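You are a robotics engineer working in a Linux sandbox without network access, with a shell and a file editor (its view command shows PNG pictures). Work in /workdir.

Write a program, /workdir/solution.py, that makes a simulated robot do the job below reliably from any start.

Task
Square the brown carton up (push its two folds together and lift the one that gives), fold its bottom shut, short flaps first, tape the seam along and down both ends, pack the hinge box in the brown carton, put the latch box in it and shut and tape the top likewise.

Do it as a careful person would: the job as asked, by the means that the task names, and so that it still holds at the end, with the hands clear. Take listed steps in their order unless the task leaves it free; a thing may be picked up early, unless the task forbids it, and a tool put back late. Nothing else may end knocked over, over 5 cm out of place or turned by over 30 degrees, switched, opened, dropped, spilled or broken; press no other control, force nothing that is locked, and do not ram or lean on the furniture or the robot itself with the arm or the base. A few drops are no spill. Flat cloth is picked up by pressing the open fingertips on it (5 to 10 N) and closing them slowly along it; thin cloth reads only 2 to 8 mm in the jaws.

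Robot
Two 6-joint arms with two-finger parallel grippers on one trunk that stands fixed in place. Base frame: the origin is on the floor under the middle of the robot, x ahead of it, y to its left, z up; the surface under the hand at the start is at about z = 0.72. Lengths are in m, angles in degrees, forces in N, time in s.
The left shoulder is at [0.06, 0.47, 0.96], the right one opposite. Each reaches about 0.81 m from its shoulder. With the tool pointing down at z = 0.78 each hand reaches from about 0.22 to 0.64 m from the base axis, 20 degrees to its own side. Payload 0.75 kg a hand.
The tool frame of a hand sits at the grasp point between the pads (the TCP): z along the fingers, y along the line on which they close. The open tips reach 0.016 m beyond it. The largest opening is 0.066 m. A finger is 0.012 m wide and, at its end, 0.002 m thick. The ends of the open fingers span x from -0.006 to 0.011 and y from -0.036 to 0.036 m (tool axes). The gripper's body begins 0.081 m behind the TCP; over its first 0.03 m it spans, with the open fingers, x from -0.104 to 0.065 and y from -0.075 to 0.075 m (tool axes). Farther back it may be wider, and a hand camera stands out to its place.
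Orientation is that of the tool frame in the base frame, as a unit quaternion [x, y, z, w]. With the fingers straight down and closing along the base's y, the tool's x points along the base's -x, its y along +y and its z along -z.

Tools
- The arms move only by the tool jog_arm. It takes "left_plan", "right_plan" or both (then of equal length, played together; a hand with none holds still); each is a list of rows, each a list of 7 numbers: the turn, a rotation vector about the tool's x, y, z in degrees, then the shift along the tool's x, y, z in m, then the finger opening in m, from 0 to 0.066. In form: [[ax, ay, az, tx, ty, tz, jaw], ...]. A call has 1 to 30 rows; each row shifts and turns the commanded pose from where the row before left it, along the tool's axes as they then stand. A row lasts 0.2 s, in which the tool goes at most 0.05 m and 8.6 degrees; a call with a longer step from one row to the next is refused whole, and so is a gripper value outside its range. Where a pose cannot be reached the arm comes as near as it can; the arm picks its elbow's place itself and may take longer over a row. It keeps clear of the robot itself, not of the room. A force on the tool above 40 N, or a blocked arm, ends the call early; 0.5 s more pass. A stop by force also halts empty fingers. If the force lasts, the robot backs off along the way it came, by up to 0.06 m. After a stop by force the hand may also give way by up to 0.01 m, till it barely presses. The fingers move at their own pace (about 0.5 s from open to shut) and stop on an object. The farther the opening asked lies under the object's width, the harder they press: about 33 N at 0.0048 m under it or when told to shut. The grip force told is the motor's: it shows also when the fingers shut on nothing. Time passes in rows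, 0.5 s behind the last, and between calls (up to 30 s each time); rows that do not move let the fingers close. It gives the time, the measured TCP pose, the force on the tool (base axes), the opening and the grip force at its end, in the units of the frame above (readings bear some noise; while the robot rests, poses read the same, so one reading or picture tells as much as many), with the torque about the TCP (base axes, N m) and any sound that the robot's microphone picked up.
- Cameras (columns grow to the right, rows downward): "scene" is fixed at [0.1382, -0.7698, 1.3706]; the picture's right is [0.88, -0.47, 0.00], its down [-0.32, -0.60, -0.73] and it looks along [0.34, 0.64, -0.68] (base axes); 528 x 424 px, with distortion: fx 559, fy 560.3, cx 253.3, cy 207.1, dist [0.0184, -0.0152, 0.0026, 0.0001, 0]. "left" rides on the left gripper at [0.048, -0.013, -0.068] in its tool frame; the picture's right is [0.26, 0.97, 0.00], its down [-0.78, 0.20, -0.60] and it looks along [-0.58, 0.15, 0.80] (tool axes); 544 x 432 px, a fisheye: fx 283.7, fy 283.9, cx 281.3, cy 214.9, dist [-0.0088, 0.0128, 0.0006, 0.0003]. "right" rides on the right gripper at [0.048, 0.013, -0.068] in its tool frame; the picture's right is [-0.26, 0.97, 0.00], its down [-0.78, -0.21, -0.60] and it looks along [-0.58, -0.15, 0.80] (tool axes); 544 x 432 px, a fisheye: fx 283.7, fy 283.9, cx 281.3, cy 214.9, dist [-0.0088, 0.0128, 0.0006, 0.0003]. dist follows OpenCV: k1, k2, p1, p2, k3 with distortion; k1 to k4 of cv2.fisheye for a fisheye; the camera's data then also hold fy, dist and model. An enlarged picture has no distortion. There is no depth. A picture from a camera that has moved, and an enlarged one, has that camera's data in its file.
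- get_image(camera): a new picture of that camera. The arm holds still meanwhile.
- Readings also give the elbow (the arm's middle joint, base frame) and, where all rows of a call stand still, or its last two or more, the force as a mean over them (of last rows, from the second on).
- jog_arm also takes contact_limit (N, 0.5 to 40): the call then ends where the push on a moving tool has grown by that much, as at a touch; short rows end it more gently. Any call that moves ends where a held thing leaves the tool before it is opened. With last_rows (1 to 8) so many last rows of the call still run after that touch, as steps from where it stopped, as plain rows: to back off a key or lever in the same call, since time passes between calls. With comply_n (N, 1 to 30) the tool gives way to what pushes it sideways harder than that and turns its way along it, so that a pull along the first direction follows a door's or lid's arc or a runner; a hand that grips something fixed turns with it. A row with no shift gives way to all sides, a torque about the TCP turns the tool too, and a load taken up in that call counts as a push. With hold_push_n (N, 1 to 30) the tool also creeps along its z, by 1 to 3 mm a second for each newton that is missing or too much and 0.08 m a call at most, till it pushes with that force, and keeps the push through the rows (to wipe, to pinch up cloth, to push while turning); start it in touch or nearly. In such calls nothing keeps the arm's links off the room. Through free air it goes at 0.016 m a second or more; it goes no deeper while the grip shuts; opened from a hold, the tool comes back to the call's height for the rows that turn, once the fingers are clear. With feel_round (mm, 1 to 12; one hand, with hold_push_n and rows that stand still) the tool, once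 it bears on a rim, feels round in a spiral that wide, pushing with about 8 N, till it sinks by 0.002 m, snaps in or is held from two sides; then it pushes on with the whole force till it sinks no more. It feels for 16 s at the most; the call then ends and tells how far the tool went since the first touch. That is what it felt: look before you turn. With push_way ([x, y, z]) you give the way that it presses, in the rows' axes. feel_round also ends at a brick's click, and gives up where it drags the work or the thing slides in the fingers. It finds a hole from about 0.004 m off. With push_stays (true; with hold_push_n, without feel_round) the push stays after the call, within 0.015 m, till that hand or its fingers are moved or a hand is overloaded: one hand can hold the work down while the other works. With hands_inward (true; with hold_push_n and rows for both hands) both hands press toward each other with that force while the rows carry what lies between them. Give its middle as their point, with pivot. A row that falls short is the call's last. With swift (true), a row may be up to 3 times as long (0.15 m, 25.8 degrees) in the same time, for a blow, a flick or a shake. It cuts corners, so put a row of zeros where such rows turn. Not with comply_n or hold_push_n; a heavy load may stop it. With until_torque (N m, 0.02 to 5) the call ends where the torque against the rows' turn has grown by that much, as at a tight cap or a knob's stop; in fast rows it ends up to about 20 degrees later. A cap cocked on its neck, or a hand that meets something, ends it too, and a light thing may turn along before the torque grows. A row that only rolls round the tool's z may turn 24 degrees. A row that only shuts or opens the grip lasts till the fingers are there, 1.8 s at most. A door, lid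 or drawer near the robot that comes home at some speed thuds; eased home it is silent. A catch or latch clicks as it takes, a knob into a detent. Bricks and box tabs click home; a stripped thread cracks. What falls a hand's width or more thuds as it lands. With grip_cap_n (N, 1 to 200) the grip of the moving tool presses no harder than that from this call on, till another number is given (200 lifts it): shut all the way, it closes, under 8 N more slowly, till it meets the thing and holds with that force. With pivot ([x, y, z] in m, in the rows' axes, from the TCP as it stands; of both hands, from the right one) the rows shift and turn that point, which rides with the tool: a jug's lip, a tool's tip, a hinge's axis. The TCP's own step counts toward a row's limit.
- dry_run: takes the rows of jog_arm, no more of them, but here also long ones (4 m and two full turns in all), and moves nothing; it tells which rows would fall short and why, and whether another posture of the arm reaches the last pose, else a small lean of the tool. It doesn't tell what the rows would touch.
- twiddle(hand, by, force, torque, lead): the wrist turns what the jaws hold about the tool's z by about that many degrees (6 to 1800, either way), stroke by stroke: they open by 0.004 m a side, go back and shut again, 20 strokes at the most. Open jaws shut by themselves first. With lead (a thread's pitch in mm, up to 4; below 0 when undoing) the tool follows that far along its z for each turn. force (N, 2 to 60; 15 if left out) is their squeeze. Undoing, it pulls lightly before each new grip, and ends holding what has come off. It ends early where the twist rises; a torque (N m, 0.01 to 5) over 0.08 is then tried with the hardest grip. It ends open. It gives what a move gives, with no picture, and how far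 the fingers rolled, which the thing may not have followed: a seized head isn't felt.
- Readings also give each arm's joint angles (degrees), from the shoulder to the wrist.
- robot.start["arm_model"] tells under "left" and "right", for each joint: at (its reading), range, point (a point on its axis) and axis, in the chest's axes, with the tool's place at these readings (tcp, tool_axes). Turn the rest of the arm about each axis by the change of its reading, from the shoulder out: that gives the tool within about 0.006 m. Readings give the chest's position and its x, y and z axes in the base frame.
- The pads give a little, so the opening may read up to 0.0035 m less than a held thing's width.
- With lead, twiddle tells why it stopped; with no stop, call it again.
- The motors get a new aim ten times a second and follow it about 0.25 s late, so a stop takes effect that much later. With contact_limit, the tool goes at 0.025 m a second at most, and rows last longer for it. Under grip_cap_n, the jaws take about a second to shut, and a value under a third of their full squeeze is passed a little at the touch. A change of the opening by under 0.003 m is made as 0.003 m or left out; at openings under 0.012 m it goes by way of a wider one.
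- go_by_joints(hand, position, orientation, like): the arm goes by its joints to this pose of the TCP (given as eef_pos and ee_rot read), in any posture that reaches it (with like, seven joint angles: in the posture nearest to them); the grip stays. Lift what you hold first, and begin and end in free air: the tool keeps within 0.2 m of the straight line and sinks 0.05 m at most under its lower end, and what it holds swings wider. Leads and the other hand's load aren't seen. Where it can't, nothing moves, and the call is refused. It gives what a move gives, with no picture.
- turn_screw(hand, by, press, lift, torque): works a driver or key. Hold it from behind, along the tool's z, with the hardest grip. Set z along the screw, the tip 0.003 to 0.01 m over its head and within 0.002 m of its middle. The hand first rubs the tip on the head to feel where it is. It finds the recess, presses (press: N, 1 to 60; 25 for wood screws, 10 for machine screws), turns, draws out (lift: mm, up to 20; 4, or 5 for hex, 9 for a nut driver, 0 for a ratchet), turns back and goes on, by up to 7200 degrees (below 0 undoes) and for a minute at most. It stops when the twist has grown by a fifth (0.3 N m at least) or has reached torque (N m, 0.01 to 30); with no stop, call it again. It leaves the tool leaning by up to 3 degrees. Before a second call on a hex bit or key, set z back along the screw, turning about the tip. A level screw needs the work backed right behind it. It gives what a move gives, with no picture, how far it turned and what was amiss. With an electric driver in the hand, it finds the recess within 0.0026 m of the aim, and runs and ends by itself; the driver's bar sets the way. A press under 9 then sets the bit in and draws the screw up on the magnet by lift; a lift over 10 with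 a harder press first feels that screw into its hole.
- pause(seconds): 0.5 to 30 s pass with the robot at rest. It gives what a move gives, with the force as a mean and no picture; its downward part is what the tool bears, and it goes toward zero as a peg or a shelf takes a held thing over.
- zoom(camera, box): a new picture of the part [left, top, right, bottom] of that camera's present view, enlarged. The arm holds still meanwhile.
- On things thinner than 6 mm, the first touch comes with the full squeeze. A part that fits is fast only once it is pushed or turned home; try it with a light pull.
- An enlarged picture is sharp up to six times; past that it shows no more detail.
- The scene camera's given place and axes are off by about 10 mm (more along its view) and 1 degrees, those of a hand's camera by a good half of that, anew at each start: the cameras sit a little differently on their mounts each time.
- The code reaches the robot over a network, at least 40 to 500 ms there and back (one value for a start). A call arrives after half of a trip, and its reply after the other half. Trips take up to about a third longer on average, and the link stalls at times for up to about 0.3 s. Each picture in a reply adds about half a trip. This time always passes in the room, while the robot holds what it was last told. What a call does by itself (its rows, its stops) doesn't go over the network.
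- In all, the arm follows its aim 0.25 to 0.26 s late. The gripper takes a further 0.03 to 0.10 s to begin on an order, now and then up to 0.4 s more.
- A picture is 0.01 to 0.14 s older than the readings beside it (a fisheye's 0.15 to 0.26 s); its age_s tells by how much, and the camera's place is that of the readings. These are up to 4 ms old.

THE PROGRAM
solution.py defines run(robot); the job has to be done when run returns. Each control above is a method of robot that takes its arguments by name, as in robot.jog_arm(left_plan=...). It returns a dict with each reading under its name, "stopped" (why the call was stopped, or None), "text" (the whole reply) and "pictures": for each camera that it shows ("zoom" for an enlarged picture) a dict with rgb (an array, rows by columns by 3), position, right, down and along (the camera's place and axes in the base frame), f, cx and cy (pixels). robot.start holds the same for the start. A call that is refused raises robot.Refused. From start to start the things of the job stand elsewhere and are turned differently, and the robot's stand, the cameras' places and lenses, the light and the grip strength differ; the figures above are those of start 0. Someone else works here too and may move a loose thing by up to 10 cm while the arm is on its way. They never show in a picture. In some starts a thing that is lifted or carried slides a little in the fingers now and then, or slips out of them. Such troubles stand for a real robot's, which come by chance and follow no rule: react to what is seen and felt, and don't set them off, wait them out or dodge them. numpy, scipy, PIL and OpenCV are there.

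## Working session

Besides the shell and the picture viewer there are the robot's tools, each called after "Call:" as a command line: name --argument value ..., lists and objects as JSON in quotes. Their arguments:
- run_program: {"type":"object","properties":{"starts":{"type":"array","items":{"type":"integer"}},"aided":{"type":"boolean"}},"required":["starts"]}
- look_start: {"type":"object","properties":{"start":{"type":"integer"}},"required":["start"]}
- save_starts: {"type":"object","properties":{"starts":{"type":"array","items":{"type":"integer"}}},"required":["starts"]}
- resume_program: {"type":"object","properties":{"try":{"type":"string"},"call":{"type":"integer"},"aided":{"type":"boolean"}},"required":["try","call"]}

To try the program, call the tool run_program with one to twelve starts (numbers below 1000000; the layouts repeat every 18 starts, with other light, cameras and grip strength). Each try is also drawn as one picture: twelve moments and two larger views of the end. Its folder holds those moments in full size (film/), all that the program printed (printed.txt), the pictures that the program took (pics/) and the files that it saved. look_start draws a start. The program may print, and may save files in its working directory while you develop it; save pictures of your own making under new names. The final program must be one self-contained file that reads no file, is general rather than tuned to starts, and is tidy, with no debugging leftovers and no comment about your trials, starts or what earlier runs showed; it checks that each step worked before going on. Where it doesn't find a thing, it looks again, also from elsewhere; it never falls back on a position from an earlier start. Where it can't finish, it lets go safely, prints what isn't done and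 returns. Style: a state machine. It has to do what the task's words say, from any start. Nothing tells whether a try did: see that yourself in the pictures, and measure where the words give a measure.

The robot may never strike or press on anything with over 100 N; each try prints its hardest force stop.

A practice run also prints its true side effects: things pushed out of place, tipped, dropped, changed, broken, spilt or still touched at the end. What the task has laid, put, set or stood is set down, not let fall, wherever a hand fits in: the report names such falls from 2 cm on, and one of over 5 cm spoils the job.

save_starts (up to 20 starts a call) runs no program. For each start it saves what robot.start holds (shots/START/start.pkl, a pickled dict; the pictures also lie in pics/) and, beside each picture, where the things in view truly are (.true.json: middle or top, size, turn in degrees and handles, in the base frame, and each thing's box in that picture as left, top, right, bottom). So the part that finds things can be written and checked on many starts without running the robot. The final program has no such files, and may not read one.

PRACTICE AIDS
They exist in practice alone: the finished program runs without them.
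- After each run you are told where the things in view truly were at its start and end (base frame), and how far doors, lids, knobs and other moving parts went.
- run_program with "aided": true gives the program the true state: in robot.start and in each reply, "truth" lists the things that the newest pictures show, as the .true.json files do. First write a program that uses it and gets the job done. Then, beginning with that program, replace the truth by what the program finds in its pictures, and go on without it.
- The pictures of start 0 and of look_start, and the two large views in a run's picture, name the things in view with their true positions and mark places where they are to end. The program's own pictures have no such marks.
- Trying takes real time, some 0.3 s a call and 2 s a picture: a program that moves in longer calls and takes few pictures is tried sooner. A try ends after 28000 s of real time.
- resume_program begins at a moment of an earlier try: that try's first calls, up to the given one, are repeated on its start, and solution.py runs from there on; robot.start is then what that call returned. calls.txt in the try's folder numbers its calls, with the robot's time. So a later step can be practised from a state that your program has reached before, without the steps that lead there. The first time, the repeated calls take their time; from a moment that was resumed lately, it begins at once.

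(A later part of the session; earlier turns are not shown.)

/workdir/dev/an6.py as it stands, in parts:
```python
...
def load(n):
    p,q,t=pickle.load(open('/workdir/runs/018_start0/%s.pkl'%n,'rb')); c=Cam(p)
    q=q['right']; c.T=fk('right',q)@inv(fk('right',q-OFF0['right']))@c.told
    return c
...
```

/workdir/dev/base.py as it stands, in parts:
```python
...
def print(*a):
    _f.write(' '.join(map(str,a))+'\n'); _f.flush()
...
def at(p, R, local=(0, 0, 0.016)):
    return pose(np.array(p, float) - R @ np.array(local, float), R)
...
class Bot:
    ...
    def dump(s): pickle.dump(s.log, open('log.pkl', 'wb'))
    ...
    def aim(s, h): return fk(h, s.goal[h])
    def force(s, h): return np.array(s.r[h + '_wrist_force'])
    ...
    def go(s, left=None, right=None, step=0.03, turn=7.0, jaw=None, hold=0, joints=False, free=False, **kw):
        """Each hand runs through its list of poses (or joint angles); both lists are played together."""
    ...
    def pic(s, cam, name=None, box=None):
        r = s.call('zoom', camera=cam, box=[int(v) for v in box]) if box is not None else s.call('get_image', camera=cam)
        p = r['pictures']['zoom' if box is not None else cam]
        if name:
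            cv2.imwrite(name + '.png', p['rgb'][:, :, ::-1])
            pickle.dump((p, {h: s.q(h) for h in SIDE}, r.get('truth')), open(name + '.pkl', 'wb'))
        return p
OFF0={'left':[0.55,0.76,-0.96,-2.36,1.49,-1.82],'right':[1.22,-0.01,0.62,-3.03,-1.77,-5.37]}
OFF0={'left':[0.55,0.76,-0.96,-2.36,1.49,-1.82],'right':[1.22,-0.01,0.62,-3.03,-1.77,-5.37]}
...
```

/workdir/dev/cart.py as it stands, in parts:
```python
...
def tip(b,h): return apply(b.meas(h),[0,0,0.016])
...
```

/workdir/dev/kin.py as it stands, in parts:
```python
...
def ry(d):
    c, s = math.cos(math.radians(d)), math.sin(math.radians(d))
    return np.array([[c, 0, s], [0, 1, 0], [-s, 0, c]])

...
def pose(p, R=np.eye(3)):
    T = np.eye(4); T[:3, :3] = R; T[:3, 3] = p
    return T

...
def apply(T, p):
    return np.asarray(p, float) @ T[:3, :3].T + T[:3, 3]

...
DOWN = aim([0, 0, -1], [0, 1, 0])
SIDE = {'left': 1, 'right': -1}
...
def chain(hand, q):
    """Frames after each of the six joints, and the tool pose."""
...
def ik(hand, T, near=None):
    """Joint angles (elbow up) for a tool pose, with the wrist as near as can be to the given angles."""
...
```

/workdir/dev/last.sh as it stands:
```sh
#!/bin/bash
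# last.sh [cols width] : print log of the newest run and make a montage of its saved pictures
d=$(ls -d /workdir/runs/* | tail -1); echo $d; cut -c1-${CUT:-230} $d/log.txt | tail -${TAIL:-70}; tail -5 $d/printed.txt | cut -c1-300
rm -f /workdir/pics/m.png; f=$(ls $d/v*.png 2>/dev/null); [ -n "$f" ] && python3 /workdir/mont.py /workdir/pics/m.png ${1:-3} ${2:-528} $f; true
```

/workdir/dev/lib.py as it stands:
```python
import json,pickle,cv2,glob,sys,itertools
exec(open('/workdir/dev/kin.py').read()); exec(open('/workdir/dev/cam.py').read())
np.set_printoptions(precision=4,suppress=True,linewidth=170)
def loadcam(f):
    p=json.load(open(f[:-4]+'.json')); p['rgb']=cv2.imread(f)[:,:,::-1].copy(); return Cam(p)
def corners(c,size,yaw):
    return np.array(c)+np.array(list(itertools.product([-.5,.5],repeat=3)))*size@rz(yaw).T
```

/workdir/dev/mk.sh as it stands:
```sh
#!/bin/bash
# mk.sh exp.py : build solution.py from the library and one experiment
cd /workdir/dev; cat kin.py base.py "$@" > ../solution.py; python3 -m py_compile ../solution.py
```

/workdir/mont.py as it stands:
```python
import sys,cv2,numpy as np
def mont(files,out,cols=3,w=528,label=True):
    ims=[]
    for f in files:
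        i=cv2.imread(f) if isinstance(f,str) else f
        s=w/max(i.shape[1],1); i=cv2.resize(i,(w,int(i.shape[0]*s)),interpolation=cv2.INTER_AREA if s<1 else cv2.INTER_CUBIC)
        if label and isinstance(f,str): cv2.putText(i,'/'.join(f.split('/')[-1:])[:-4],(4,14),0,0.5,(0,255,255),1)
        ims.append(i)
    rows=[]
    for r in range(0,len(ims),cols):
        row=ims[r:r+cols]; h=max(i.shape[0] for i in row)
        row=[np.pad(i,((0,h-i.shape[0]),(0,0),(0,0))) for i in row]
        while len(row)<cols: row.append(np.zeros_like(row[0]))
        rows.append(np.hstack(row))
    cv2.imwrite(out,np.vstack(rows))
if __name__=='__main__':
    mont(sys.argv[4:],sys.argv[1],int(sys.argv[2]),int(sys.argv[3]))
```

Call:
resume_program --try "026_start0" --call 59 --aided true

```text
start 0: the program ran to its end; ended at 129 s after 21 calls; force stops 5, the hardest at 40 N; side effects: pk carton right top is still touched; picture: runs/028_start0/film.png
truly, at the start (base frame, m): brown carton middle [0.32, -0.135, 0.722], turned -90.0 degrees; hinge box middle [0.394, 0.201, 0.734], turned -170.0 degrees; brown carton inside top [0.28, -0.135, 0.798], turned -90.0 degrees; latch box middle [0.444, 0.1, 0.737], turned 175.0 degrees; brown carton left wall middle [0.32, -0.1, 0.728], turned to 2.0 degrees (shut 90.0, open 0.0); brown carton left top flap middle [0.4, -0.1, 0.728], turned to 0.0 degrees (shut 90.0, open 0.0); brown carton left bottom flap middle [0.24, -0.1, 0.728], turned to 0.0 degrees (shut 90.0, open 0.0); brown carton front top flap middle [0.404, -0.135, 0.722], turned to 0.0 degrees (shut 90.0, open 0.0); brown carton front bottom flap middle [0.236, -0.135, 0.722], turned to 0.0 degrees (shut 90.0, open 0.0); brown carton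 back wall middle [0.32, -0.285, 0.731], turned to 178.0 degrees (shut 90.0, open 0.0); brown carton back top flap middle [0.404, -0.285, 0.731], turned to 0.0 degrees (shut 90.0, open 0.0); brown carton back bottom flap middle [0.236, -0.285, 0.731], turned to 0.0 degrees (shut 90.0, open 0.0); brown carton right wall middle [0.32, -0.32, 0.724], turned to 2.0 degrees (shut 90.0, open 0.0); brown carton right top flap middle [0.4, -0.32, 0.724], turned to -0.0 degrees (shut 90.0, open 0.0); brown carton right bottom flap middle [0.24, -0.32, 0.724], turned to -0.0 degrees (shut 90.0, open 0.0); leaflet middle [0.699, -0.21, 0.853], turned -90.0 degrees
truly, at the end (base frame, m): brown carton middle [0.33, -0.169, 0.726], turned -74.0 degrees; hinge box middle [0.394, 0.201, 0.734], turned -170.0 degrees; latch box middle [0.444, 0.1, 0.737], turned 175.0 degrees; brown carton left wall middle [0.3, -0.04, 0.8], turned to 106.1 degrees (shut 90.0, open 0.0); brown carton left top flap middle [0.377, -0.019, 0.793], turned to 1.8 degrees (shut 90.0, open 0.0); brown carton right top flap middle [0.44, -0.233, 0.793], turned to -1.4 degrees (shut 90.0, open 0.0); brown carton right wall middle [0.363, -0.254, 0.8], turned to 106.1 degrees (shut 90.0, open 0.0); brown carton back top flap middle [0.413, -0.102, 0.865], turned to 1.3 degrees (shut 90.0, open 0.0); brown carton back wall middle [0.333, -0.125, 0.874], turned to 73.9 degrees (shut 90.0, open 0.0); brown carton left bottom flap middle [0.224, -0.062, 0.808], turned to -0.1 degrees (shut 90.0, open 0.0); brown carton back bottom flap middle [0.252, -0.149, 0.882], turned to 0.0 degrees (shut 90.0, open 0.0); brown carton front top flap middle [0.411, -0.145, 0.722], turned to 5.6 degrees (shut 90.0, open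 0.0); brown carton right bottom flap middle [0.287, -0.277, 0.808], turned to -0.0 degrees (shut 90.0, open 0.0); leaflet middle [0.699, -0.21, 0.853], turned -90.0 degrees; brown carton front bottom flap middle [0.25, -0.193, 0.734], turned to -1.5 degrees (shut 90.0, open 0.0); red tape gun middle [0.361, -0.557, 0.749], turned 9.0 degrees
truly, parts that move: brown carton left wall turns from 90 (shut) to 0 (open) degrees: 2 at the start, 2 to 107 on the way, 106.1 at the end; brown carton left top flap turns from 90 (shut) to 0 (open) degrees: 0 at the start, 0 to 2 on the way, 1.8 at the end; brown carton left bottom flap turns from 90 (shut) to 0 (open) degrees: 0 at the start, -0.3 to 0 on the way, -0.1 at the end; brown carton front top flap turns from 90 (shut) to 0 (open) degrees: 0 at the start, 0 to 5.6 on the way, 5.6 at the end; brown carton front bottom flap turns from 90 (shut) to 0 (open) degrees: 0 at the start, -1.5 to 0.3 on the way, -1.5 at the end; brown carton back wall turns from 90 (shut) to 0 (open) degrees: 178 at the start, 73 to 178 on the way, 73.9 at the end; brown carton back top flap turns from 90 (shut) to 0 (open) degrees: 0 at the start, 0 to 5.6 on the way, 1.3 at the end; brown carton back bottom flap turns from 90 (shut) to 0 (open) degrees: 0 at the start, 0 to 0 on the way, 0 at the end
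```

```bash
cd /workdir; dev/last.sh 4 450
```

```text
/workdir/runs/028_start0
[60] start c[ 0.329 -0.142  0.799] head 89.3 up[-0.  1.  0.] wall 90  b 0 -0 0 0  t 0 -0 - 0 FL [ 2. -2. -4.] FR [ 3.  1. -5.]  
[62] pre c[ 0.329 -0.142  0.799] head 89.3 up[-0.  1.  0.] wall 90  b 0 -0 0 0  t 0 -0 - 0 FL [ 3. -2.  5.] FR [ 4. -0.  4.]  
     [152.2  27.5  -3.4] [-148.8   29.7   -0.1] span 0.301
[63] pre c[ 0.329 -0.142  0.799] head 89.3 up[-0.  1.  0.] wall 90  b 0 -0 0 0  t 0 -0 - 0 FL [-4.  6.  7.] FR [-2. -1.  8.]  
     [123.8   1.    0.6] [-125.6    0.3    2.8] span 0.2494
[64] 0.116 c[ 0.329 -0.142  0.799] head 89.3 up[-0.  1.  0.] wall 90  b 0 -0 0 0  t 0 -0 - 0 FL [-4.  8.  6.] FR [-2. -1.  6.]  
     [116.6  -0.6   0.7] [-116.3   -1.     2.1] span 0.2329
[65] 0.113 c[ 0.329 -0.142  0.799] head 89.2 up[ 0.  1. -0.] wall 90  b 0 -0 0 0  t 0 -0 - 0 FL [-6.  9.  7.] FR [-4. -4.  7.]  
     [113.8  -1.7  -0.3] [-113.3   -0.4    1.9] span 0.2272
[66] 0.111 c[ 0.33  -0.142  0.799] head 89.2 up[ 0.01  1.   -0.  ] wall 89  b 0 -0 0 0  t 0 -0 - 0 FL [-5. 12.  6.] FR [-4. -7.  9.]  
     [113.9  -4.3  -0.6] [-113.4   -0.4    2.1] span 0.2273
[67] 0.109 c[ 0.332 -0.142  0.799] head 89.2 up[0.01 1.   0.  ] wall 89  b 0 -0 0 0  t 0 -0 - 0 FL [-6. 16.  6.] FR [ -3. -10.   7.]  
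     [113.9  -5.9  -0.8] [-113.2   -0.3    2.1] span 0.2272
[69] lift c[ 0.331 -0.14   0.799] head 88.4 up[ 0.  1. -0.] wall 90  b 0 -0 0 0  t 0 -0 - 0 FL [  6.  -1. -11.] FR [  1.  -5. -11.]  
     [113.3  15.3  -3.1] [-113.5   28.4   -1. ] span 0.2272
[70] lift c[ 0.33  -0.132  0.798] head 87.3 up[-0.02  1.    0.  ] wall 94  b 0 -0 0 0  t 0 -0 - 0 FL [-1.  6. -9.] FR [-2. -5. -9.]  
     [116.2  76.8  29.3] [-110.4   82.9   34.8] span 0.2268
[71] turn c[ 0.324 -0.131  0.803] head 88.2 up[-0.    1.   -0.03] wall 92  b 0 -0 0 0  t 0 -0 - 0 FL [-9. 12.  4.] FR [-6. -5.  1.]  
     [114.8  79.   36.8] [-111.1   81.4   36.9] span 0.2259
[72] turn c[ 0.321 -0.131  0.799] head 87.7 up[ 0.  1. -0.] wall 89  b 0 -0 0 0  t 0 -0 - 0 FL [-9.  6.  4.] FR [-6.  1.  8.]  
     [111.8  84.7  36.3] [-105.5   88.7   41.9] span 0.2175
[73] turn c[ 0.32  -0.132  0.799] head 87.9 up[0. 1. 0.] wall 89  b 0 -0 0 0  t 1 -0 - 2 FL [-9.  7.  5.] FR [-2. -2. 14.]  
     [113.5  85.5  40.5] [-106.2   94.9   50.8] span 0.2202
[73] t l p[ 0.3619 -0.0009  0.8829] d[ 3.1  0.9 -0.3] dr[-0.  -0.1  0.2] F[-8.9  6.9  4.8] T[0.26, -0.17, 0.17] gap 0.0399 g 0.2 q[ 38.  44.  88.  91.  69. 109.] 
[73] t r p[ 0.3638 -0.2591  0.8902] d[ 7.6 -1.   7.5] dr[ 1.3 -2.1 -1.2] F[-2.  -2.1 14.3] T[-0.04, -0.35, -0.29] gap 0.0394 g 0.1 q[  4.  27. 119.  71.  82.  78.] 
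[75] yawed c[ 0.321 -0.143  0.817] head 101.2 up[-0.03  0.97 -0.23] wall 97  b -0 -0 -2 0  t 2 0 - 6 FL [-6.  5.  4.] FR [13.  2. -3.] stopped in row 8 (right hand): the force on the tool passed  
     [117.7  75.8  39.6] [-101.4   88.2   72.8] span 0.2219
[75] t l p[0.3422 0.0013 0.8754] d[0. 0. 0.] dr[0. 0. 0.] F[-6.5  5.2  4. ] T[0.27, 0.03, 0.24] gap 0.04 g 0.1 q[ 46.  35. 113. 133.  54.  83.] stopped in row 8 (right hand): the force on the tool passed its limit at 40 N (the rea
[75] t r p[ 0.4368 -0.2403  0.8857] d[0. 0. 0.] dr[0. 0. 0.] F[12.7  2.1 -3.1] T[0.04, 0.11, 0.31] gap 0.0381 g 0.0 q[ 10.  50.  74.  57. 107.  92.] stopped in row 8 (right hand): the force on the tool passed its limit at 40 N (th
[76] 0.85 c[ 0.326 -0.145  0.807] head 104.0 up[-0.04  0.99 -0.14] wall 98  b -0 -0 -2 0  t 1 1 - 4 FL [-4.  1. -3.] FR [12.  2. -1.] stopped in row 9 (right hand): the force on the tool passed  
     [114.3  73.2  48.3] [-101.1   88.3   84. ] span 0.2189
[77] 0.845 c[ 0.326 -0.145  0.808] head 104.3 up[-0.04  0.99 -0.15] wall 98  b -0 -0 -2 0  t 2 1 - 4 FL [-2.  5.  3.] FR [ 4. -1.  4.] stopped in row 9 (right hand): the force on the tool passed  
     [114.3  73.5  48.9] [-101.5   87.9   83.7] span 0.2191
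[78] 0.84 c[ 0.33  -0.146  0.802] head 105.0 up[-0.04  0.99 -0.09] wall 98  b -0 -0 -2 0  t 2 1 - 3 FL [-2. -0. -2.] FR [ 5.  1. -2.] stopped in row 9 (right hand): the force on the tool passed  
     [114.6  72.4  49.8] [-101.4   88.2   84.9] span 0.2193
[79] open c[ 0.329 -0.145  0.802] head 108.9 up[-0.07  0.99 -0.13] wall 107  b -0 -0 -2 0  t 2 -7 - 1 FL [-2.  2.  1.] FR [8. 2. 0.] stopped in row 10 (right hand): the force on the tool passed 
     [120.5  76.9  50.3] [-104.1   84.1   83.3] span 0.2272
```

View /workdir/pics/m.png

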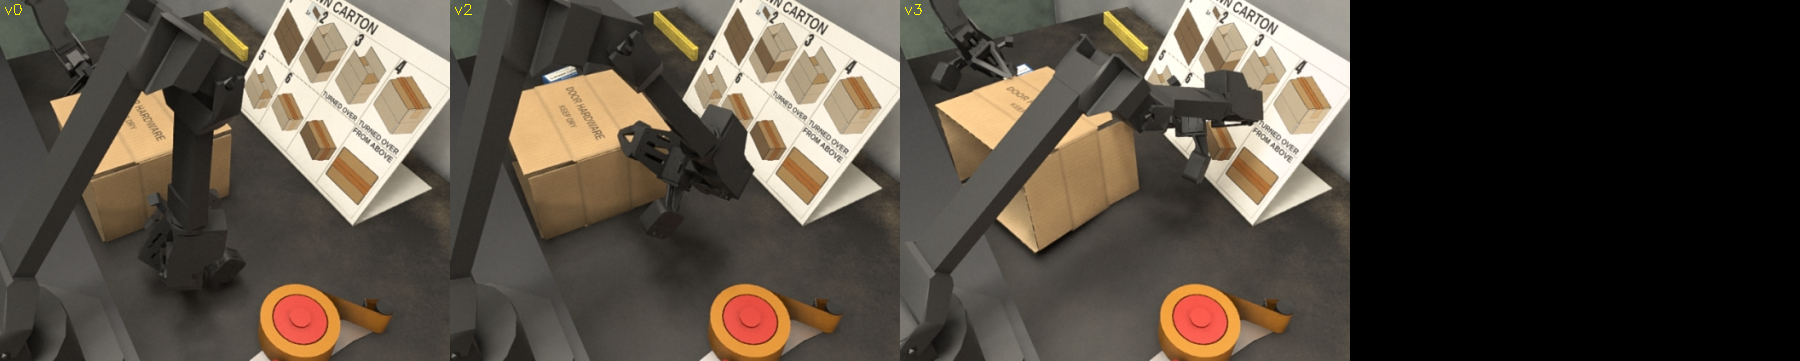

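```bash
cd /workdir; cat > dev/x1.py <<'E'
def run(robot):
    b = Bot(robot,OFF0)
    def say(t):
        c=b.truth['brown carton']; print(b.n,t,tip(b,'right'),'cmd',apply(b.aim('right'),[0,0,0.016]),b.force('right'),c['centre'],c['yaw'],b.r['stopped'] or '')
    for name,R,jaw in (('open',DOWN,0.066),('shut',DOWN,0.0),('tilt+',ry(25)@DOWN,0.04),('tilt-',ry(-25)@DOWN,0.04)):
        p=np.array([0.33,-0.25,0.733])
        b.go(right=at(p+[0,0,0.03],R),jaw={'right':jaw},free=True); b.pic('scene'); say(name)
        b.go(right=at(p+[0,0,0.008],R),step=0.01); say('near')
        for dz in (0.002,-0.002,-0.005): b.go(right=at(p+[0,0,dz],R),step=0.004); say(dz)
        p[2]+=dz
        b.go(right=at(p+[0,0.03,0],R),step=0.005); say('+y')
        b.go(right=at(p+[0,0.0,0],R),step=0.005); say('-y')
        b.go(right=at(p+[0,0,0.03],R))
E
dev/mk.sh cart.py x1.py
```

```text
(no output)
```

Call:
run_program --starts '[0]' --aided true

```text
start 0: the program ran to its end; ended at 47 s after 36 calls; force stops 0; side effects: none; picture: runs/029_start0/film.png
truly, at the start (base frame, m): brown carton middle [0.32, -0.135, 0.722], turned -90.0 degrees; hinge box middle [0.394, 0.201, 0.734], turned -170.0 degrees; brown carton inside top [0.28, -0.135, 0.798], turned -90.0 degrees; latch box middle [0.444, 0.1, 0.737], turned 175.0 degrees; brown carton left wall middle [0.32, -0.1, 0.728], turned to 2.0 degrees (shut 90.0, open 0.0); brown carton left top flap middle [0.4, -0.1, 0.728], turned to 0.0 degrees (shut 90.0, open 0.0); brown carton left bottom flap middle [0.24, -0.1, 0.728], turned to 0.0 degrees (shut 90.0, open 0.0); brown carton front top flap middle [0.404, -0.135, 0.722], turned to 0.0 degrees (shut 90.0, open 0.0); brown carton front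 bottom flap middle [0.236, -0.135, 0.722], turned to 0.0 degrees (shut 90.0, open 0.0); brown carton back wall middle [0.32, -0.285, 0.731], turned to 178.0 degrees (shut 90.0, open 0.0); brown carton back top flap middle [0.404, -0.285, 0.731], turned to 0.0 degrees (shut 90.0, open 0.0); brown carton back bottom flap middle [0.236, -0.285, 0.731], turned to 0.0 degrees (shut 90.0, open 0.0); brown carton right wall middle [0.32, -0.32, 0.724], turned to 2.0 degrees (shut 90.0, open 0.0); brown carton right top flap middle [0.4, -0.32, 0.724], turned to -0.0 degrees (shut 90.0, open 0.0); brown carton right bottom flap middle [0.24, -0.32, 0.724], turned to -0.0 degrees (shut 90.0, open 0.0); leaflet middle [0.699, -0.21, 0.853], turned -90.0 degrees
truly, at the end (base frame, m): brown carton middle [0.308, -0.13, 0.722], turned -81.0 degrees; hinge box middle [0.394, 0.201, 0.734], turned -170.0 degrees; brown carton inside top [0.269, -0.136, 0.798], turned -81.0 degrees; latch box middle [0.444, 0.1, 0.737], turned 175.0 degrees; brown carton back wall middle [0.331, -0.278, 0.731], turned to 178.0 degrees (shut 90.0, open 0.0); brown carton right wall middle [0.336, -0.313, 0.724], turned to 2.0 degrees (shut 90.0, open 0.0); brown carton back bottom flap middle [0.248, -0.291, 0.731], turned to 0.0 degrees (shut 90.0, open 0.0); brown carton back top flap middle [0.414, -0.266, 0.731], turned to 0.0 degrees (shut 90.0, open 0.0); brown carton right bottom flap middle [0.257, -0.325, 0.724], turned to 0.0 degrees (shut 90.0, open 0.0); brown carton right top flap middle [0.415, -0.301, 0.724], turned to 0.0 degrees (shut 90.0, open 0.0); brown carton front bottom flap middle [0.226, -0.143, 0.722], turned to 0.1 degrees (shut 90.0, open 0.0); brown carton front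 top flap middle [0.391, -0.117, 0.722], turned to 0.1 degrees (shut 90.0, open 0.0); brown carton left wall middle [0.303, -0.095, 0.728], turned to 2.0 degrees (shut 90.0, open 0.0); brown carton left bottom flap middle [0.224, -0.107, 0.728], turned to 0.0 degrees (shut 90.0, open 0.0); brown carton left top flap middle [0.382, -0.083, 0.728], turned to 0.0 degrees (shut 90.0, open 0.0); red tape gun middle [0.354, -0.556, 0.749], turned 10.0 degrees
truly, parts that move: brown carton left wall turns from 90 (shut) to 0 (open) degrees: 2 at the start, 2 to 2 on the way, 2 at the end; brown carton left top flap turns from 90 (shut) to 0 (open) degrees: 0 at the start, 0 to 0 on the way, 0 at the end; brown carton left bottom flap turns from 90 (shut) to 0 (open) degrees: 0 at the start, 0 to 0 on the way, 0 at the end; brown carton front top flap turns from 90 (shut) to 0 (open) degrees: 0 at the start, 0 to 0.1 on the way, 0.1 at the end; brown carton front bottom flap turns from 90 (shut) to 0 (open) degrees: 0 at the start, 0 to 0.1 on the way, 0.1 at the end; brown carton back wall turns from 90 (shut) to 0 (open) degrees: 178 at the start, 178 to 178 on the way, 178 at the end; brown carton back top flap turns from 90 (shut) to 0 (open) degrees: 0 at the start, 0 to 0 on the way, 0 at the end; brown carton back bottom flap turns from 90 (shut) to 0 (open) degrees: 0 at the start, 0 to 0 on the way, 0 at the end
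```

```bash
cd /workdir; dev/last.sh 4 450
```

```text
/workdir/runs/029_start0
2 open [ 0.3301 -0.2484  0.764 ] cmd [ 0.33  -0.25   0.763] [1.2 1.4 3.4] [0.32, -0.135, 0.722] -90.0 
3 near [ 0.3288 -0.2501  0.7406] cmd [ 0.33  -0.25   0.741] [0.7 1.1 3.8] [0.32, -0.135, 0.722] -90.0 
4 0.002 [ 0.3282 -0.2511  0.7333] cmd [ 0.33  -0.25   0.735] [-1.7 -0.3  4.7] [0.32, -0.135, 0.722] -90.0 
5 -0.002 [ 0.3286 -0.2515  0.7317] cmd [ 0.33  -0.25   0.731] [-3.4 -1.8 11.1] [0.32, -0.135, 0.722] -90.0 
6 -0.005 [ 0.3287 -0.2513  0.7315] cmd [ 0.33  -0.25   0.728] [-8.7 -7.  20.9] [0.32, -0.135, 0.722] -90.0 
7 +y [ 0.3352 -0.2209  0.7319] cmd [ 0.33  -0.22   0.728] [ -5.6 -11.3  13. ] [0.328, -0.104, 0.722] -91.0 
8 -y [ 0.3326 -0.2447  0.7316] cmd [ 0.33  -0.25   0.728] [7.2 8.6 0.5] [0.324, -0.128, 0.723] -90.0 
11 shut [ 0.3292 -0.2526  0.7593] cmd [ 0.33  -0.25   0.763] [ 5.1  4.2 -7.2] [0.323, -0.131, 0.722] -90.0 
12 near [ 0.3292 -0.2512  0.7424] cmd [ 0.33  -0.25   0.741] [-0.3 -1.3  4.9] [0.323, -0.131, 0.722] -90.0 
13 0.002 [ 0.3281 -0.2512  0.7357] cmd [ 0.33  -0.25   0.735] [-2.  -2.2  4.8] [0.323, -0.131, 0.722] -90.0 
14 -0.002 [ 0.328  -0.2514  0.7324] cmd [ 0.33  -0.25   0.731] [-3.6 -2.3  5.1] [0.323, -0.131, 0.722] -90.0 
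15 -0.005 [ 0.328  -0.2514  0.7315] cmd [ 0.33  -0.25   0.728] [-7.  -5.4 12.1] [0.323, -0.131, 0.725] -90.0 
16 +y [ 0.3325 -0.2187  0.732 ] cmd [ 0.33  -0.22   0.728] [-5.6 -7.9  7.3] [0.327, -0.108, 0.722] -90.0 
17 -y [ 0.3316 -0.2467  0.7316] cmd [ 0.33  -0.25   0.728] [ 7.   6.9 -2.5] [0.31, -0.135, 0.722] -82.0 
20 tilt+ [ 0.3314 -0.2469  0.7655] cmd [ 0.33  -0.25   0.763] [-8.3 -3.7  2.9] [0.31, -0.135, 0.722] -82.0 
21 near [ 0.3322 -0.249   0.7411] cmd [ 0.33  -0.25   0.741] [-7. -4.  4.] [0.31, -0.135, 0.722] -82.0 
22 0.002 [ 0.3329 -0.2487  0.7358] cmd [ 0.33  -0.25   0.735] [-3.  -1.8  3.9] [0.31, -0.135, 0.722] -82.0 
23 -0.002 [ 0.3326 -0.2486  0.7332] cmd [ 0.33  -0.25   0.731] [-5.6 -3.2  7.5] [0.31, -0.135, 0.722] -82.0 
24 -0.005 [ 0.3327 -0.2485  0.7329] cmd [ 0.33  -0.25   0.728] [-7.  -5.7 15.2] [0.31, -0.135, 0.722] -82.0 
25 +y [ 0.3343 -0.2217  0.733 ] cmd [ 0.33  -0.22   0.728] [-6.8 -9.9 11.5] [0.312, -0.109, 0.722] -82.0 
26 -y [ 0.3301 -0.2427  0.7328] cmd [ 0.33  -0.25   0.728] [7.5 9.4 3.3] [0.307, -0.13, 0.722] -81.0 
29 tilt- [ 0.3296 -0.2526  0.7618] cmd [ 0.33  -0.25   0.763] [ 5.3  6.  -7.1] [0.307, -0.132, 0.722] -81.0 
30 near [ 0.3288 -0.2511  0.7409] cmd [ 0.33  -0.25   0.741] [-4.5 -4.8  6.2] [0.307, -0.132, 0.722] -81.0 
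31 0.002 [ 0.3309 -0.248   0.7357] cmd [ 0.33  -0.25   0.735] [-3.1 -2.9  5.5] [0.307, -0.132, 0.722] -81.0 
32 -0.002 [ 0.3324 -0.2463  0.7353] cmd [ 0.33  -0.25   0.731] [-8.5 -7.  15.6] [0.308, -0.131, 0.723] -81.0 
33 -0.005 [ 0.3334 -0.2453  0.7351] cmd [ 0.33  -0.25   0.728] [-8.7 -9.3 19. ] [0.309, -0.13, 0.723] -81.0 
34 +y [ 0.3381 -0.22    0.7355] cmd [ 0.33  -0.22   0.728] [ -3.3 -12.4  17.2] [0.315, -0.104, 0.722] -82.0 
35 -y [ 0.3334 -0.2428  0.7355] cmd [ 0.33  -0.25   0.728] [ 3.9  9.  -0.1] [0.309, -0.127, 0.724] -81.0 
```

```bash
cd /workdir/dev; cat > x2.py <<'E'
from lib import *
import sys
OFF0={'left':[0.55,0.76,-0.96,-2.36,1.49,-1.82],'right':[1.22,-0.01,0.62,-3.03,-1.77,-5.37]}
L=pickle.load(open(f'/workdir/runs/{sys.argv[1]}/state.pkl','rb'))
for n in range(int(sys.argv[2]),int(sys.argv[3])+1):
    cmd,goal,drag,jaw,r=L[n]
    for h in SIDE:
        M=pose(r[h+'_eef_pos'],Rot.from_quat(r[h+'_ee_rot']).as_matrix())
        q=ik(h,M,np.delete(r[h+'_joint angles'],2)); qc=ik(h,cmd[h],q)
        print(n,h[0],'q',q.round(0),'q-goal',(q+OFF0[h]-goal[h]).round(2),'q-cmd',(q-qc).round(2),'drag',drag[h].round(1),'F',r[h+'_wrist_force'],'T',r[h+'_ft_torque'])
E
python3 x2.py 028_start0 63 70; python3 x2.py 027_start0 63 70
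```

```text
63 l q [ 51.  42. 115. 151.  47. -21.] q-goal [ 0.05  0.15 -0.22  0.24  0.28 -0.22] q-cmd [-0.12 -0.81  0.43 -0.12 -0.14  0.16] drag [ 1.   1.  -1.   1.   0.9 -1. ] F [-4.0, 5.8, 7.0] T [0.15, 0.05, 0.0]
63 r q [ -1.  39. 145. 114.  76. -48.] q-goal [-0.2   0.02 -0.43 -0.19  0.08  0.06] q-cmd [-0.22 -0.86  0.35 -0.29 -0.24  0.28] drag [ 1.  1. -1.  1.  1. -1.] F [-2.1, -0.9, 7.6] T [-0.23, 0.16, 0.06]
64 l q [ 52.  42. 113. 151.  45. -20.] q-goal [-0.12 -0.07 -0.07 -0.37 -0.47  0.38] q-cmd [-0.26 -0.94  0.45 -0.59 -0.2   0.26] drag [ 1.   1.  -1.   1.  -1.   0.5] F [-4.5, 7.7, 6.0] T [-0.24, -0.07, -0.07]
64 r q [  2.  40. 145. 117.  77. -48.] q-goal [-0.08  0.46 -0.32  0.26  0.4  -0.46] q-cmd [-0.22 -0.37  0.2   0.04  0.13 -0.39] drag [ 1.   1.  -1.   1.   1.  -0.3] F [-2.3, -1.2, 5.6] T [-0.24, 0.11, 0.05]
65 l q [ 52.  42. 113. 151.  45. -20.] q-goal [-0.1   0.01 -0.04 -0.23 -0.43  0.32] q-cmd [-0.24 -0.86  0.48 -0.45 -0.16  0.07] drag [ 1.  1. -1.  1. -1.  1.] F [-5.5, 9.1, 7.1] T [-0.28, -0.09, -0.17]
65 r q [  3.  40. 145. 118.  77. -48.] q-goal [-0.09  0.43 -0.35  0.24  0.27 -0.39] q-cmd [-0.23 -0.38  0.17  0.02  0.   -0.4 ] drag [ 1.   0.9 -1.   1.   1.   0. ] F [-3.5, -3.5, 7.1] T [-0.3, 0.13, 0.16]
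66 l q [ 52.  43. 113. 151.  45. -20.] q-goal [-0.35  0.2   0.16 -0.31 -0.27  0.4 ] q-cmd [-0.49 -0.67  0.68 -0.53  0.    0.15] drag [ 1.  1. -1.  1. -1.  1.] F [-5.0, 12.0, 6.3] T [-0.31, -0.11, -0.23]
66 r q [  3.  40. 145. 118.  77. -48.] q-goal [-0.47  0.54 -0.31  0.34  0.38 -0.46] q-cmd [-0.61 -0.26  0.21  0.12  0.11 -0.52] drag [ 1.   0.9 -1.   1.   1.   0.3] F [-4.1, -6.9, 9.2] T [-0.33, 0.16, 0.31]
67 l q [ 52.  43. 112. 151.  44. -20.] q-goal [-0.53  0.09  0.38 -0.32 -0.66  0.28] q-cmd [-0.67 -0.78  0.9  -0.54 -0.39  0.03] drag [ 1.  1. -1.  1. -1.  1.] F [-6.5, 16.5, 5.9] T [-0.3, -0.13, -0.22]
67 r q [  3.  40. 145. 119.  77. -48.] q-goal [-0.84  0.47 -0.34  0.21  0.28 -0.31] q-cmd [-0.98 -0.31  0.18 -0.01  0.01 -0.44] drag [ 1.   0.9 -1.   1.   1.   0.5] F [-2.7, -10.1, 7.1] T [-0.3, 0.19, 0.34]
68 l q [ 52.  43. 112. 151.  44. -20.] q-goal [-0.53  0.09  0.38 -0.32 -0.66  0.28] q-cmd [-0.67 -0.78  0.9  -0.54 -0.39  0.03] drag [ 1.  1. -1.  1. -1.  1.] F [-6.5, 16.5, 5.9] T [-0.3, -0.13, -0.22]
68 r q [  3.  40. 145. 119.  77. -48.] q-goal [-0.84  0.47 -0.34  0.21  0.28 -0.31] q-cmd [-0.98 -0.31  0.18 -0.01  0.01 -0.44] drag [ 1.   0.9 -1.   1.   1.   0.5] F [-2.7, -10.1, 7.1] T [-0.3, 0.19, 0.34]
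69 l q [ 52.  39. 114. 149.  41. -17.] q-goal [-0.48  1.09  0.28 -0.43 -0.59  0.43] q-cmd [-0.62  1.96 -0.24 -0.21 -0.32  0.18] drag [ 1. -1.  1. -1. -1.  1.] F [6.2, -1.2, -11.1] T [-0.34, -0.09, -0.06]
69 r q [  4.  31. 149. 118.  74. -42.] q-goal [-0.22  0.15  0.62  0.85 -0.12 -0.38] q-cmd [-0.36  1.02  0.1   1.07  0.15 -0.63] drag [ 1. -1.  1. -1. -1.  1.] F [0.9, -5.0, -10.6] T [0.16, -0.08, -0.02]
70 l q [ 47.  31. 112. 136.  36.  -5.] q-goal [-0.62  0.96  0.09 -0.39 -0.51  0.27] q-cmd [-0.48  1.83  0.61 -0.17 -0.24  0.02] drag [-1. -1. -1. -1. -1.  1.] F [-1.1, 6.1, -8.6] T [-0.26, -0.01, -0.18]
70 r q [  6.  18. 144. 113.  67. -25.] q-goal [-0.48 -0.09  0.14 -0.06 -0.51  0.15] q-cmd [-0.62  0.78  0.66  0.16 -0.24 -0.1 ] drag [ 1. -1. -1. -1. -1.  1.] F [-1.9, -5.2, -8.6] T [0.15, -0.11, 0.18]
63 l q [ 56.  36. 116. 162.  32. -26.] q-goal [ 0.27  0.04  0.39  0.84  0.04 -0.63] q-cmd [ 0.13 -0.83  0.91  0.62 -0.23 -0.38] drag [ 1.  1. -1.  1.  1. -1.] F [-3.5, 6.3, 6.7] T [0.33, 0.11, 0.03]
63 r q [  7.  31. 153. 130.  71. -50.] q-goal [-0.27  0.02 -0.36 -0.34 -0.12 -0.08] q-cmd [-0.41 -0.85  0.16 -0.56 -0.39  0.17] drag [ 1.  1. -1.  1.  1. -1.] F [-1.8, -1.5, 8.1] T [-0.2, 0.19, 0.05]
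64 l q [ 56.  37. 114. 161.  31. -25.] q-goal [-0.34  0.27  0.46 -0.45 -0.06  0.24] q-cmd [-0.48 -0.6   0.98 -0.67  0.21  0.41] drag [ 1.   1.  -1.   1.  -1.  -0.7] F [-5.3, 12.7, 5.4] T [-0.25, -0.07, -0.02]
64 r q [ 10.  32. 153. 133.  71. -50.] q-goal [-0.41  0.3  -0.26  0.4   0.08 -0.45] q-cmd [-0.55 -0.41  0.26  0.18 -0.16 -0.67] drag [ 1.   0.8 -1.   1.   0.9  0.9] F [-4.8, -6.6, 2.7] T [0.19, -0.15, 0.1]
65 l q [ 56.  37. 114. 162.  30. -25.] q-goal [-0.73  0.46  0.65 -0.32 -0.34  0.15] q-cmd [-0.87 -0.41  1.17 -0.54 -0.07  0.29] drag [ 1.   1.  -1.   1.  -1.  -0.6] F [-5.4, 17.6, 6.5] T [-0.23, -0.11, -0.23]
65 r q [ 10.  32. 152. 135.  71. -50.] q-goal [-1.16  0.36 -0.42  0.54 -0.22 -0.68] q-cmd [-1.3  -0.27  0.1   0.32 -0.41 -0.93] drag [ 1.   0.7 -1.   1.   0.7  1. ] F [-5.1, -12.8, 3.3] T [0.08, -0.18, 0.27]
66 l q [ 56.  38. 113. 162.  29. -25.] q-goal [-1.06  0.46  1.12  0.22 -0.55 -0.27] q-cmd [-1.2  -0.41  1.64 -0.   -0.28 -0.16] drag [ 1.   1.  -1.   1.  -1.  -0.4] F [-5.9, 24.4, 6.3] T [-0.23, -0.14, -0.31]
66 r q [ 11.  32. 152. 136.  70. -50.] q-goal [-1.73  0.35 -0.32  0.72 -0.64 -0.84] q-cmd [-1.87 -0.2   0.2   0.5  -0.76 -1.09] drag [ 1.   0.6 -1.   1.   0.5  1. ] F [-4.8, -18.2, 3.7] T [-0.1, -0.14, 0.48]
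67 l q [ 56.  38. 113. 162.  29. -25.] q-goal [-1.6   0.7   1.26  0.02 -0.89 -0.14] q-cmd [-1.74 -0.17  1.78 -0.2  -0.62 -0.06] drag [ 1.   1.  -1.   1.  -1.  -0.3] F [-7.4, 30.3, 7.2] T [-0.16, -0.16, -0.36]
67 r q [ 12.  32. 152. 138.  70. -50.] q-goal [-2.14  0.35 -0.21  1.08 -0.91 -0.82] q-cmd [-2.28 -0.11  0.31  0.86 -0.95 -1.07] drag [ 1.   0.5 -1.   1.   0.1  1. ] F [-5.5, -24.0, 1.0] T [-0.16, -0.13, 0.53]
68 l q [ 56.  38. 113. 162.  29. -25.] q-goal [-1.6   0.7   1.26  0.02 -0.89 -0.14] q-cmd [-1.74 -0.17  1.78 -0.2  -0.62 -0.06] drag [ 1.   1.  -1.   1.  -1.  -0.3] F [-7.4, 30.3, 7.2] T [-0.16, -0.16, -0.36]
68 r q [ 12.  32. 152. 138.  70. -50.] q-goal [-2.14  0.35 -0.21  1.08 -0.91 -0.82] q-cmd [-2.28 -0.11  0.31  0.86 -0.95 -1.07] drag [ 1.   0.5 -1.   1.   0.1  1. ] F [-5.5, -24.0, 1.0] T [-0.16, -0.13, 0.53]
69 l q [ 56.  38. 113. 162.  29. -25.] q-goal [-1.6   0.7   1.26  0.02 -0.89 -0.14] q-cmd [-1.74 -0.17  1.78 -0.2  -0.62 -0.06] drag [ 1.   1.  -1.   1.  -1.  -0.3] F [-7.4, 30.3, 7.2] T [-0.16, -0.16, -0.36]
69 r q [ 12.  32. 152. 138.  70. -50.] q-goal [-2.14  0.35 -0.21  1.08 -0.91 -0.82] q-cmd [-2.28 -0.11  0.31  0.86 -0.95 -1.07] drag [ 1.   0.5 -1.   1.   0.1  1. ] F [-5.5, -24.0, 1.0] T [-0.16, -0.13, 0.53]
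70 l q [ 58.  34. 113. 161.  26. -23.] q-goal [-0.06  1.21  0.56  0.87  0.43 -0.75] q-cmd [-0.2   2.08  0.04  1.09  0.7  -1.  ] drag [ 1. -1.  1. -1. -1.  1.] F [6.2, -7.3, -10.4] T [-0.27, -0.07, 0.07]
70 r q [ 14.  22. 154. 134.  65. -43.] q-goal [ 0.07  0.02  0.09  0.25 -0.43 -0.24] q-cmd [-0.07  0.89 -0.43  0.47 -0.16 -0.49] drag [ 1. -1.  1. -1. -1.  1.] F [3.2, -1.0, -12.0] T [0.21, -0.16, 0.0]
```

```bash
cd /workdir; cat > dev/x1.py <<'E'
def run(robot):
    global LAG
    LAG=LAG*0
    b = Bot(robot); rng=np.random.default_rng(1); D=[]
    def pick(h):
        while True:
            q=np.array([rng.uniform(-10,45),rng.uniform(-15,55),rng.uniform(25,150),rng.uniform(-120,120),rng.uniform(25,105),rng.uniform(-120,120)])
            ok=True
            for t in np.linspace(0,1,9):
                F,T=chain(h,b.goal[h]+(q-b.goal[h])*t)
                for p in (T[:3,3],F[4][:3,3],apply(T,[-0.1,0,-0.11])):
                    if t>0.2 and (p[2]<0.88 or p[1]*SIDE[h]<0.13 or p[1]*SIDE[h]>0.65 or p[0]<0.25 or (h=='right' and p[0]>0.55 and p[2]<1.08) or p[0]>0.7): ok=False
            if ok: return q
    b.go(left=at([0.35,0.3,1.0],DOWN),right=at([0.35,-0.3,1.0],DOWN))
    def move(Q,**kw):
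        q0={h:b.goal[h].copy() for h in SIDE}
        r=b.go(left=Q['left'],right=Q['right'],**kw)
        for h in SIDE: D.append((h,q0[h],b.goal[h].copy(),b.q(h),b.force(h),np.array(r[h+'_ft_torque']),b.r['clock'],bool(r['stopped'])))
    for i in range(22):
        Q={h:pick(h) for h in SIDE}; s={h:rng.choice([-1,1],6)*3.0 for h in SIDE}
        move(Q,step=0.04); move({h:Q[h]+s[h] for h in SIDE},step=0.012); move(Q,step=0.012)
        if i%7==0: move(Q,hold=10)
    pickle.dump(D,open('fr.pkl','wb'))
E
dev/mk.sh cart.py x1.py
```

```text
(no output)
```

Call:
run_program --starts '[0,16,25]'

```text
start 0: the program ran to its end; ended at 221 s after 75 calls; force stops 0; side effects: none; picture: runs/030_start0/film.png
truly, at the start (base frame, m): brown carton middle [0.32, -0.135, 0.722], turned -90.0 degrees; hinge box middle [0.394, 0.201, 0.734], turned -170.0 degrees; brown carton inside top [0.28, -0.135, 0.798], turned -90.0 degrees; latch box middle [0.444, 0.1, 0.737], turned 175.0 degrees; brown carton left wall middle [0.32, -0.1, 0.728], turned to 2.0 degrees (shut 90.0, open 0.0); brown carton left top flap middle [0.4, -0.1, 0.728], turned to 0.0 degrees (shut 90.0, open 0.0); brown carton left bottom flap middle [0.24, -0.1, 0.728], turned to 0.0 degrees (shut 90.0, open 0.0); brown carton front top flap middle [0.404, -0.135, 0.722], turned to 0.0 degrees (shut 90.0, open 0.0); brown carton front bottom flap middle [0.236, -0.135, 0.722], turned to 0.0 degrees (shut 90.0, open 0.0); brown carton back wall middle [0.32, -0.285, 0.731], turned to 178.0 degrees (shut 90.0, open 0.0); brown carton back top flap middle [0.404, -0.285, 0.731], turned to 0.0 degrees (shut 90.0, open 0.0); brown carton back bottom flap middle [0.236,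 -0.285, 0.731], turned to 0.0 degrees (shut 90.0, open 0.0); brown carton right wall middle [0.32, -0.32, 0.724], turned to 2.0 degrees (shut 90.0, open 0.0); brown carton right top flap middle [0.4, -0.32, 0.724], turned to -0.0 degrees (shut 90.0, open 0.0); brown carton right bottom flap middle [0.24, -0.32, 0.724], turned to -0.0 degrees (shut 90.0, open 0.0); leaflet middle [0.699, -0.21, 0.853], turned -90.0 degrees
truly, at the end (base frame, m): brown carton middle [0.32, -0.135, 0.722], turned -90.0 degrees; hinge box middle [0.394, 0.201, 0.734], turned -170.0 degrees; brown carton inside top [0.28, -0.135, 0.798], turned -90.0 degrees; latch box middle [0.444, 0.1, 0.737], turned 175.0 degrees
truly, parts that move: brown carton left wall turns from 90 (shut) to 0 (open) degrees: 2 at the start, 2 to 2 on the way, 2 at the end; brown carton left top flap turns from 90 (shut) to 0 (open) degrees: 0 at the start, 0 to 0 on the way, 0 at the end; brown carton left bottom flap turns from 90 (shut) to 0 (open) degrees: 0 at the start, 0 to 0 on the way, 0 at the end; brown carton front top flap turns from 90 (shut) to 0 (open) degrees: 0 at the start, 0 to 0 on the way, 0 at the end; brown carton front bottom flap turns from 90 (shut) to 0 (open) degrees: 0 at the start, 0 to 0 on the way, 0 at the end; brown carton back wall turns from 90 (shut) to 0 (open) degrees: 178 at the start, 178 to 178 on the way, 178 at the end; brown carton back top flap turns from 90 (shut) to 0 (open) degrees: 0 at the start, 0 to 0 on the way, 0 at the end; brown carton back bottom flap turns from 90 (shut) to 0 (open) degrees: 0 at the start, 0 to 0 on the way, 0 at the end

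start 16: the program crashed; ended at 0 s after 1 calls; force stops 0; side effects: none; picture: runs/030_start16/film.png
truly, at the start (base frame, m): brown carton middle [0.446, -0.069, 0.722], turned -94.0 degrees; hinge box middle [0.354, 0.2, 0.734], turned 77.0 degrees; brown carton inside top [0.406, -0.067, 0.798], turned -94.0 degrees; latch box middle [0.262, 0.235, 0.737], turned 85.0 degrees; brown carton front bottom flap middle [0.362, -0.064, 0.722], turned to 0.0 degrees (shut 90.0, open 0.0); brown carton left bottom flap middle [0.368, -0.029, 0.728], turned to 0.0 degrees (shut 90.0, open 0.0); brown carton back bottom flap middle [0.352, -0.213, 0.731], turned to 0.0 degrees (shut 90.0, open 0.0); brown carton left wall middle [0.448, -0.034, 0.728], turned to 2.0 degrees (shut 90.0, open 0.0); brown carton back wall middle [0.436, -0.219, 0.731], turned to 178.0 degrees (shut 90.0, open 0.0); brown carton right bottom flap middle [0.354, -0.249, 0.724], turned to -0.0 degrees (shut 90.0, open 0.0); brown carton right wall middle [0.433, -0.254, 0.724], turned to 2.0 degrees (shut 90.0, open 0.0); brown carton left top flap middle [0.528, -0.04, 0.728], turned to 0.0 degrees (shut 90.0, open 0.0); brown carton front top flap middle [0.529, -0.075, 0.722], turned to 0.0 degrees (shut 90.0, open 0.0); brown carton back top flap middle [0.519, -0.225, 0.731], turned to 0.0 degrees (shut 90.0, open 0.0); brown carton right top flap middle [0.513, -0.259, 0.724], turned to -0.0 degrees (shut 90.0, open 0.0); leaflet middle [0.749, -0.16, 0.853], turned -90.0 degrees
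truly, at the end (base frame, m): brown carton middle [0.446, -0.069, 0.722], turned -94.0 degrees; hinge box middle [0.354, 0.2, 0.734], turned 77.0 degrees; brown carton inside top [0.406, -0.067, 0.798], turned -94.0 degrees; latch box middle [0.262, 0.235, 0.737], turned 85.0 degrees; brown carton front bottom flap middle [0.362, -0.064, 0.722], turned to 0.0 degrees (shut 90.0, open 0.0); brown carton left bottom flap middle [0.368, -0.029, 0.728], turned to 0.0 degrees (shut 90.0, open 0.0); brown carton back bottom flap middle [0.352, -0.213, 0.731], turned to 0.0 degrees (shut 90.0, open 0.0); brown carton left wall middle [0.448, -0.034, 0.728], turned to 2.0 degrees (shut 90.0, open 0.0); brown carton back wall middle [0.436, -0.219, 0.731], turned to 178.0 degrees (shut 90.0, open 0.0); brown carton right bottom flap middle [0.354, -0.249, 0.724], turned to -0.0 degrees (shut 90.0, open 0.0); brown carton right wall middle [0.433, -0.254, 0.724], turned to 2.0 degrees (shut 90.0, open 0.0); brown carton left top flap middle [0.528, -0.04, 0.728], turned to 0.0 degrees (shut 90.0, open 0.0); brown carton front top flap middle [0.529, -0.075, 0.722], turned to 0.0 degrees (shut 90.0, open 0.0); brown carton back top flap middle [0.519, -0.225, 0.731], turned to 0.0 degrees (shut 90.0, open 0.0); brown carton right top flap middle [0.513, -0.259, 0.724], turned to -0.0 degrees (shut 90.0, open 0.0); leaflet middle [0.749, -0.16, 0.853], turned -90.0 degrees
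truly, parts that move: brown carton front bottom flap turns from 90 (shut) to 0 (open) degrees: 0 at the start, 0 to 0 on the way, 0 at the end; brown carton left bottom flap turns from 90 (shut) to 0 (open) degrees: 0 at the start, 0 to 0 on the way, 0 at the end; brown carton back bottom flap turns from 90 (shut) to 0 (open) degrees: 0 at the start, 0 to 0 on the way, 0 at the end; brown carton left wall turns from 90 (shut) to 0 (open) degrees: 2 at the start, 2 to 2 on the way, 2 at the end; brown carton back wall turns from 90 (shut) to 0 (open) degrees: 178 at the start, 178 to 178 on the way, 178 at the end; brown carton right bottom flap turns from 90 (shut) to 0 (open) degrees: -0 at the start, -0 to -0 on the way, -0 at the end; brown carton right wall turns from 90 (shut) to 0 (open) degrees: 2 at the start, 2 to 2 on the way, 2 at the end; brown carton left top flap turns from 90 (shut) to 0 (open) degrees: 0 at the start, 0 to 0 on the way, 0 at the end
Traceback (most recent call last):
  File "solution.py", line 245, in run
    b.go(left=at([0.35,0.3,1.0],DOWN),right=at([0.35,-0.3,1.0],DOWN))
    ~~~~^^^^^^^^^^^^^^^^^^^^^^^^^^^^^^^^^^^^^^^^^^^^^^^^^^^^^^^^^^^^^
  File "solution.py", line 180, in go
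    r = s.call('jog_arm', **plan, **kw)
  File "solution.py", line 118, in call
    r = getattr(s.robot, name)(**kw); s.n += 1
Refused: 0.0661 is not a number from 0 to 0.066

start 25: the program ran to its end; ended at 222 s after 75 calls; force stops 0; side effects: none; picture: runs/030_start25/film.png
truly, at the start (base frame, m): brown carton middle [0.456, -0.15, 0.722], turned -89.0 degrees; hinge box middle [0.353, 0.098, 0.734], turned 70.0 degrees; brown carton inside top [0.416, -0.151, 0.798], turned -89.0 degrees; latch box middle [0.459, 0.125, 0.737], turned 69.0 degrees; brown carton back wall middle [0.458, -0.3, 0.731], turned to 178.0 degrees (shut 90.0, open 0.0); brown carton back bottom flap middle [0.375, -0.301, 0.731], turned to 0.0 degrees (shut 90.0, open 0.0); brown carton back top flap middle [0.542, -0.299, 0.731], turned to 0.0 degrees (shut 90.0, open 0.0); leaflet middle [0.731, -0.306, 0.853], turned -92.0 degrees; brown carton front bottom flap middle [0.372, -0.152, 0.722], turned to 0.0 degrees (shut 90.0, open 0.0); red tape gun middle [0.375, -0.584, 0.749], turned 20.0 degrees; brown carton front top flap middle [0.54, -0.149, 0.722], turned to 0.0 degrees (shut 90.0, open 0.0); brown carton left wall middle [0.455, -0.115, 0.728], turned to 2.0 degrees (shut 90.0, open 0.0); brown carton left bottom flap middle [0.376, -0.116, 0.728], turned to 0.0 degrees (shut 90.0, open 0.0); brown carton left top flap middle [0.535, -0.114, 0.728], turned to 0.0 degrees (shut 90.0, open 0.0)
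truly, at the end (base frame, m): brown carton middle [0.456, -0.15, 0.722], turned -89.0 degrees; hinge box middle [0.353, 0.098, 0.734], turned 70.0 degrees; brown carton inside top [0.416, -0.151, 0.798], turned -89.0 degrees; latch box middle [0.459, 0.125, 0.737], turned 69.0 degrees
truly, parts that move: brown carton back wall turns from 90 (shut) to 0 (open) degrees: 178 at the start, 178 to 178 on the way, 178 at the end; brown carton back bottom flap turns from 90 (shut) to 0 (open) degrees: 0 at the start, 0 to 0 on the way, 0 at the end; brown carton back top flap turns from 90 (shut) to 0 (open) degrees: 0 at the start, 0 to 0 on the way, 0 at the end; brown carton front bottom flap turns from 90 (shut) to 0 (open) degrees: 0 at the start, 0 to 0 on the way, 0 at the end; brown carton front top flap turns from 90 (shut) to 0 (open) degrees: 0 at the start, 0 to 0 on the way, 0 at the end; brown carton left wall turns from 90 (shut) to 0 (open) degrees: 2 at the start, 2 to 2 on the way, 2 at the end; brown carton left bottom flap turns from 90 (shut) to 0 (open) degrees: 0 at the start, 0 to 0 on the way, 0 at the end; brown carton left top flap turns from 90 (shut) to 0 (open) degrees: 0 at the start, 0 to 0 on the way, 0 at the end
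```

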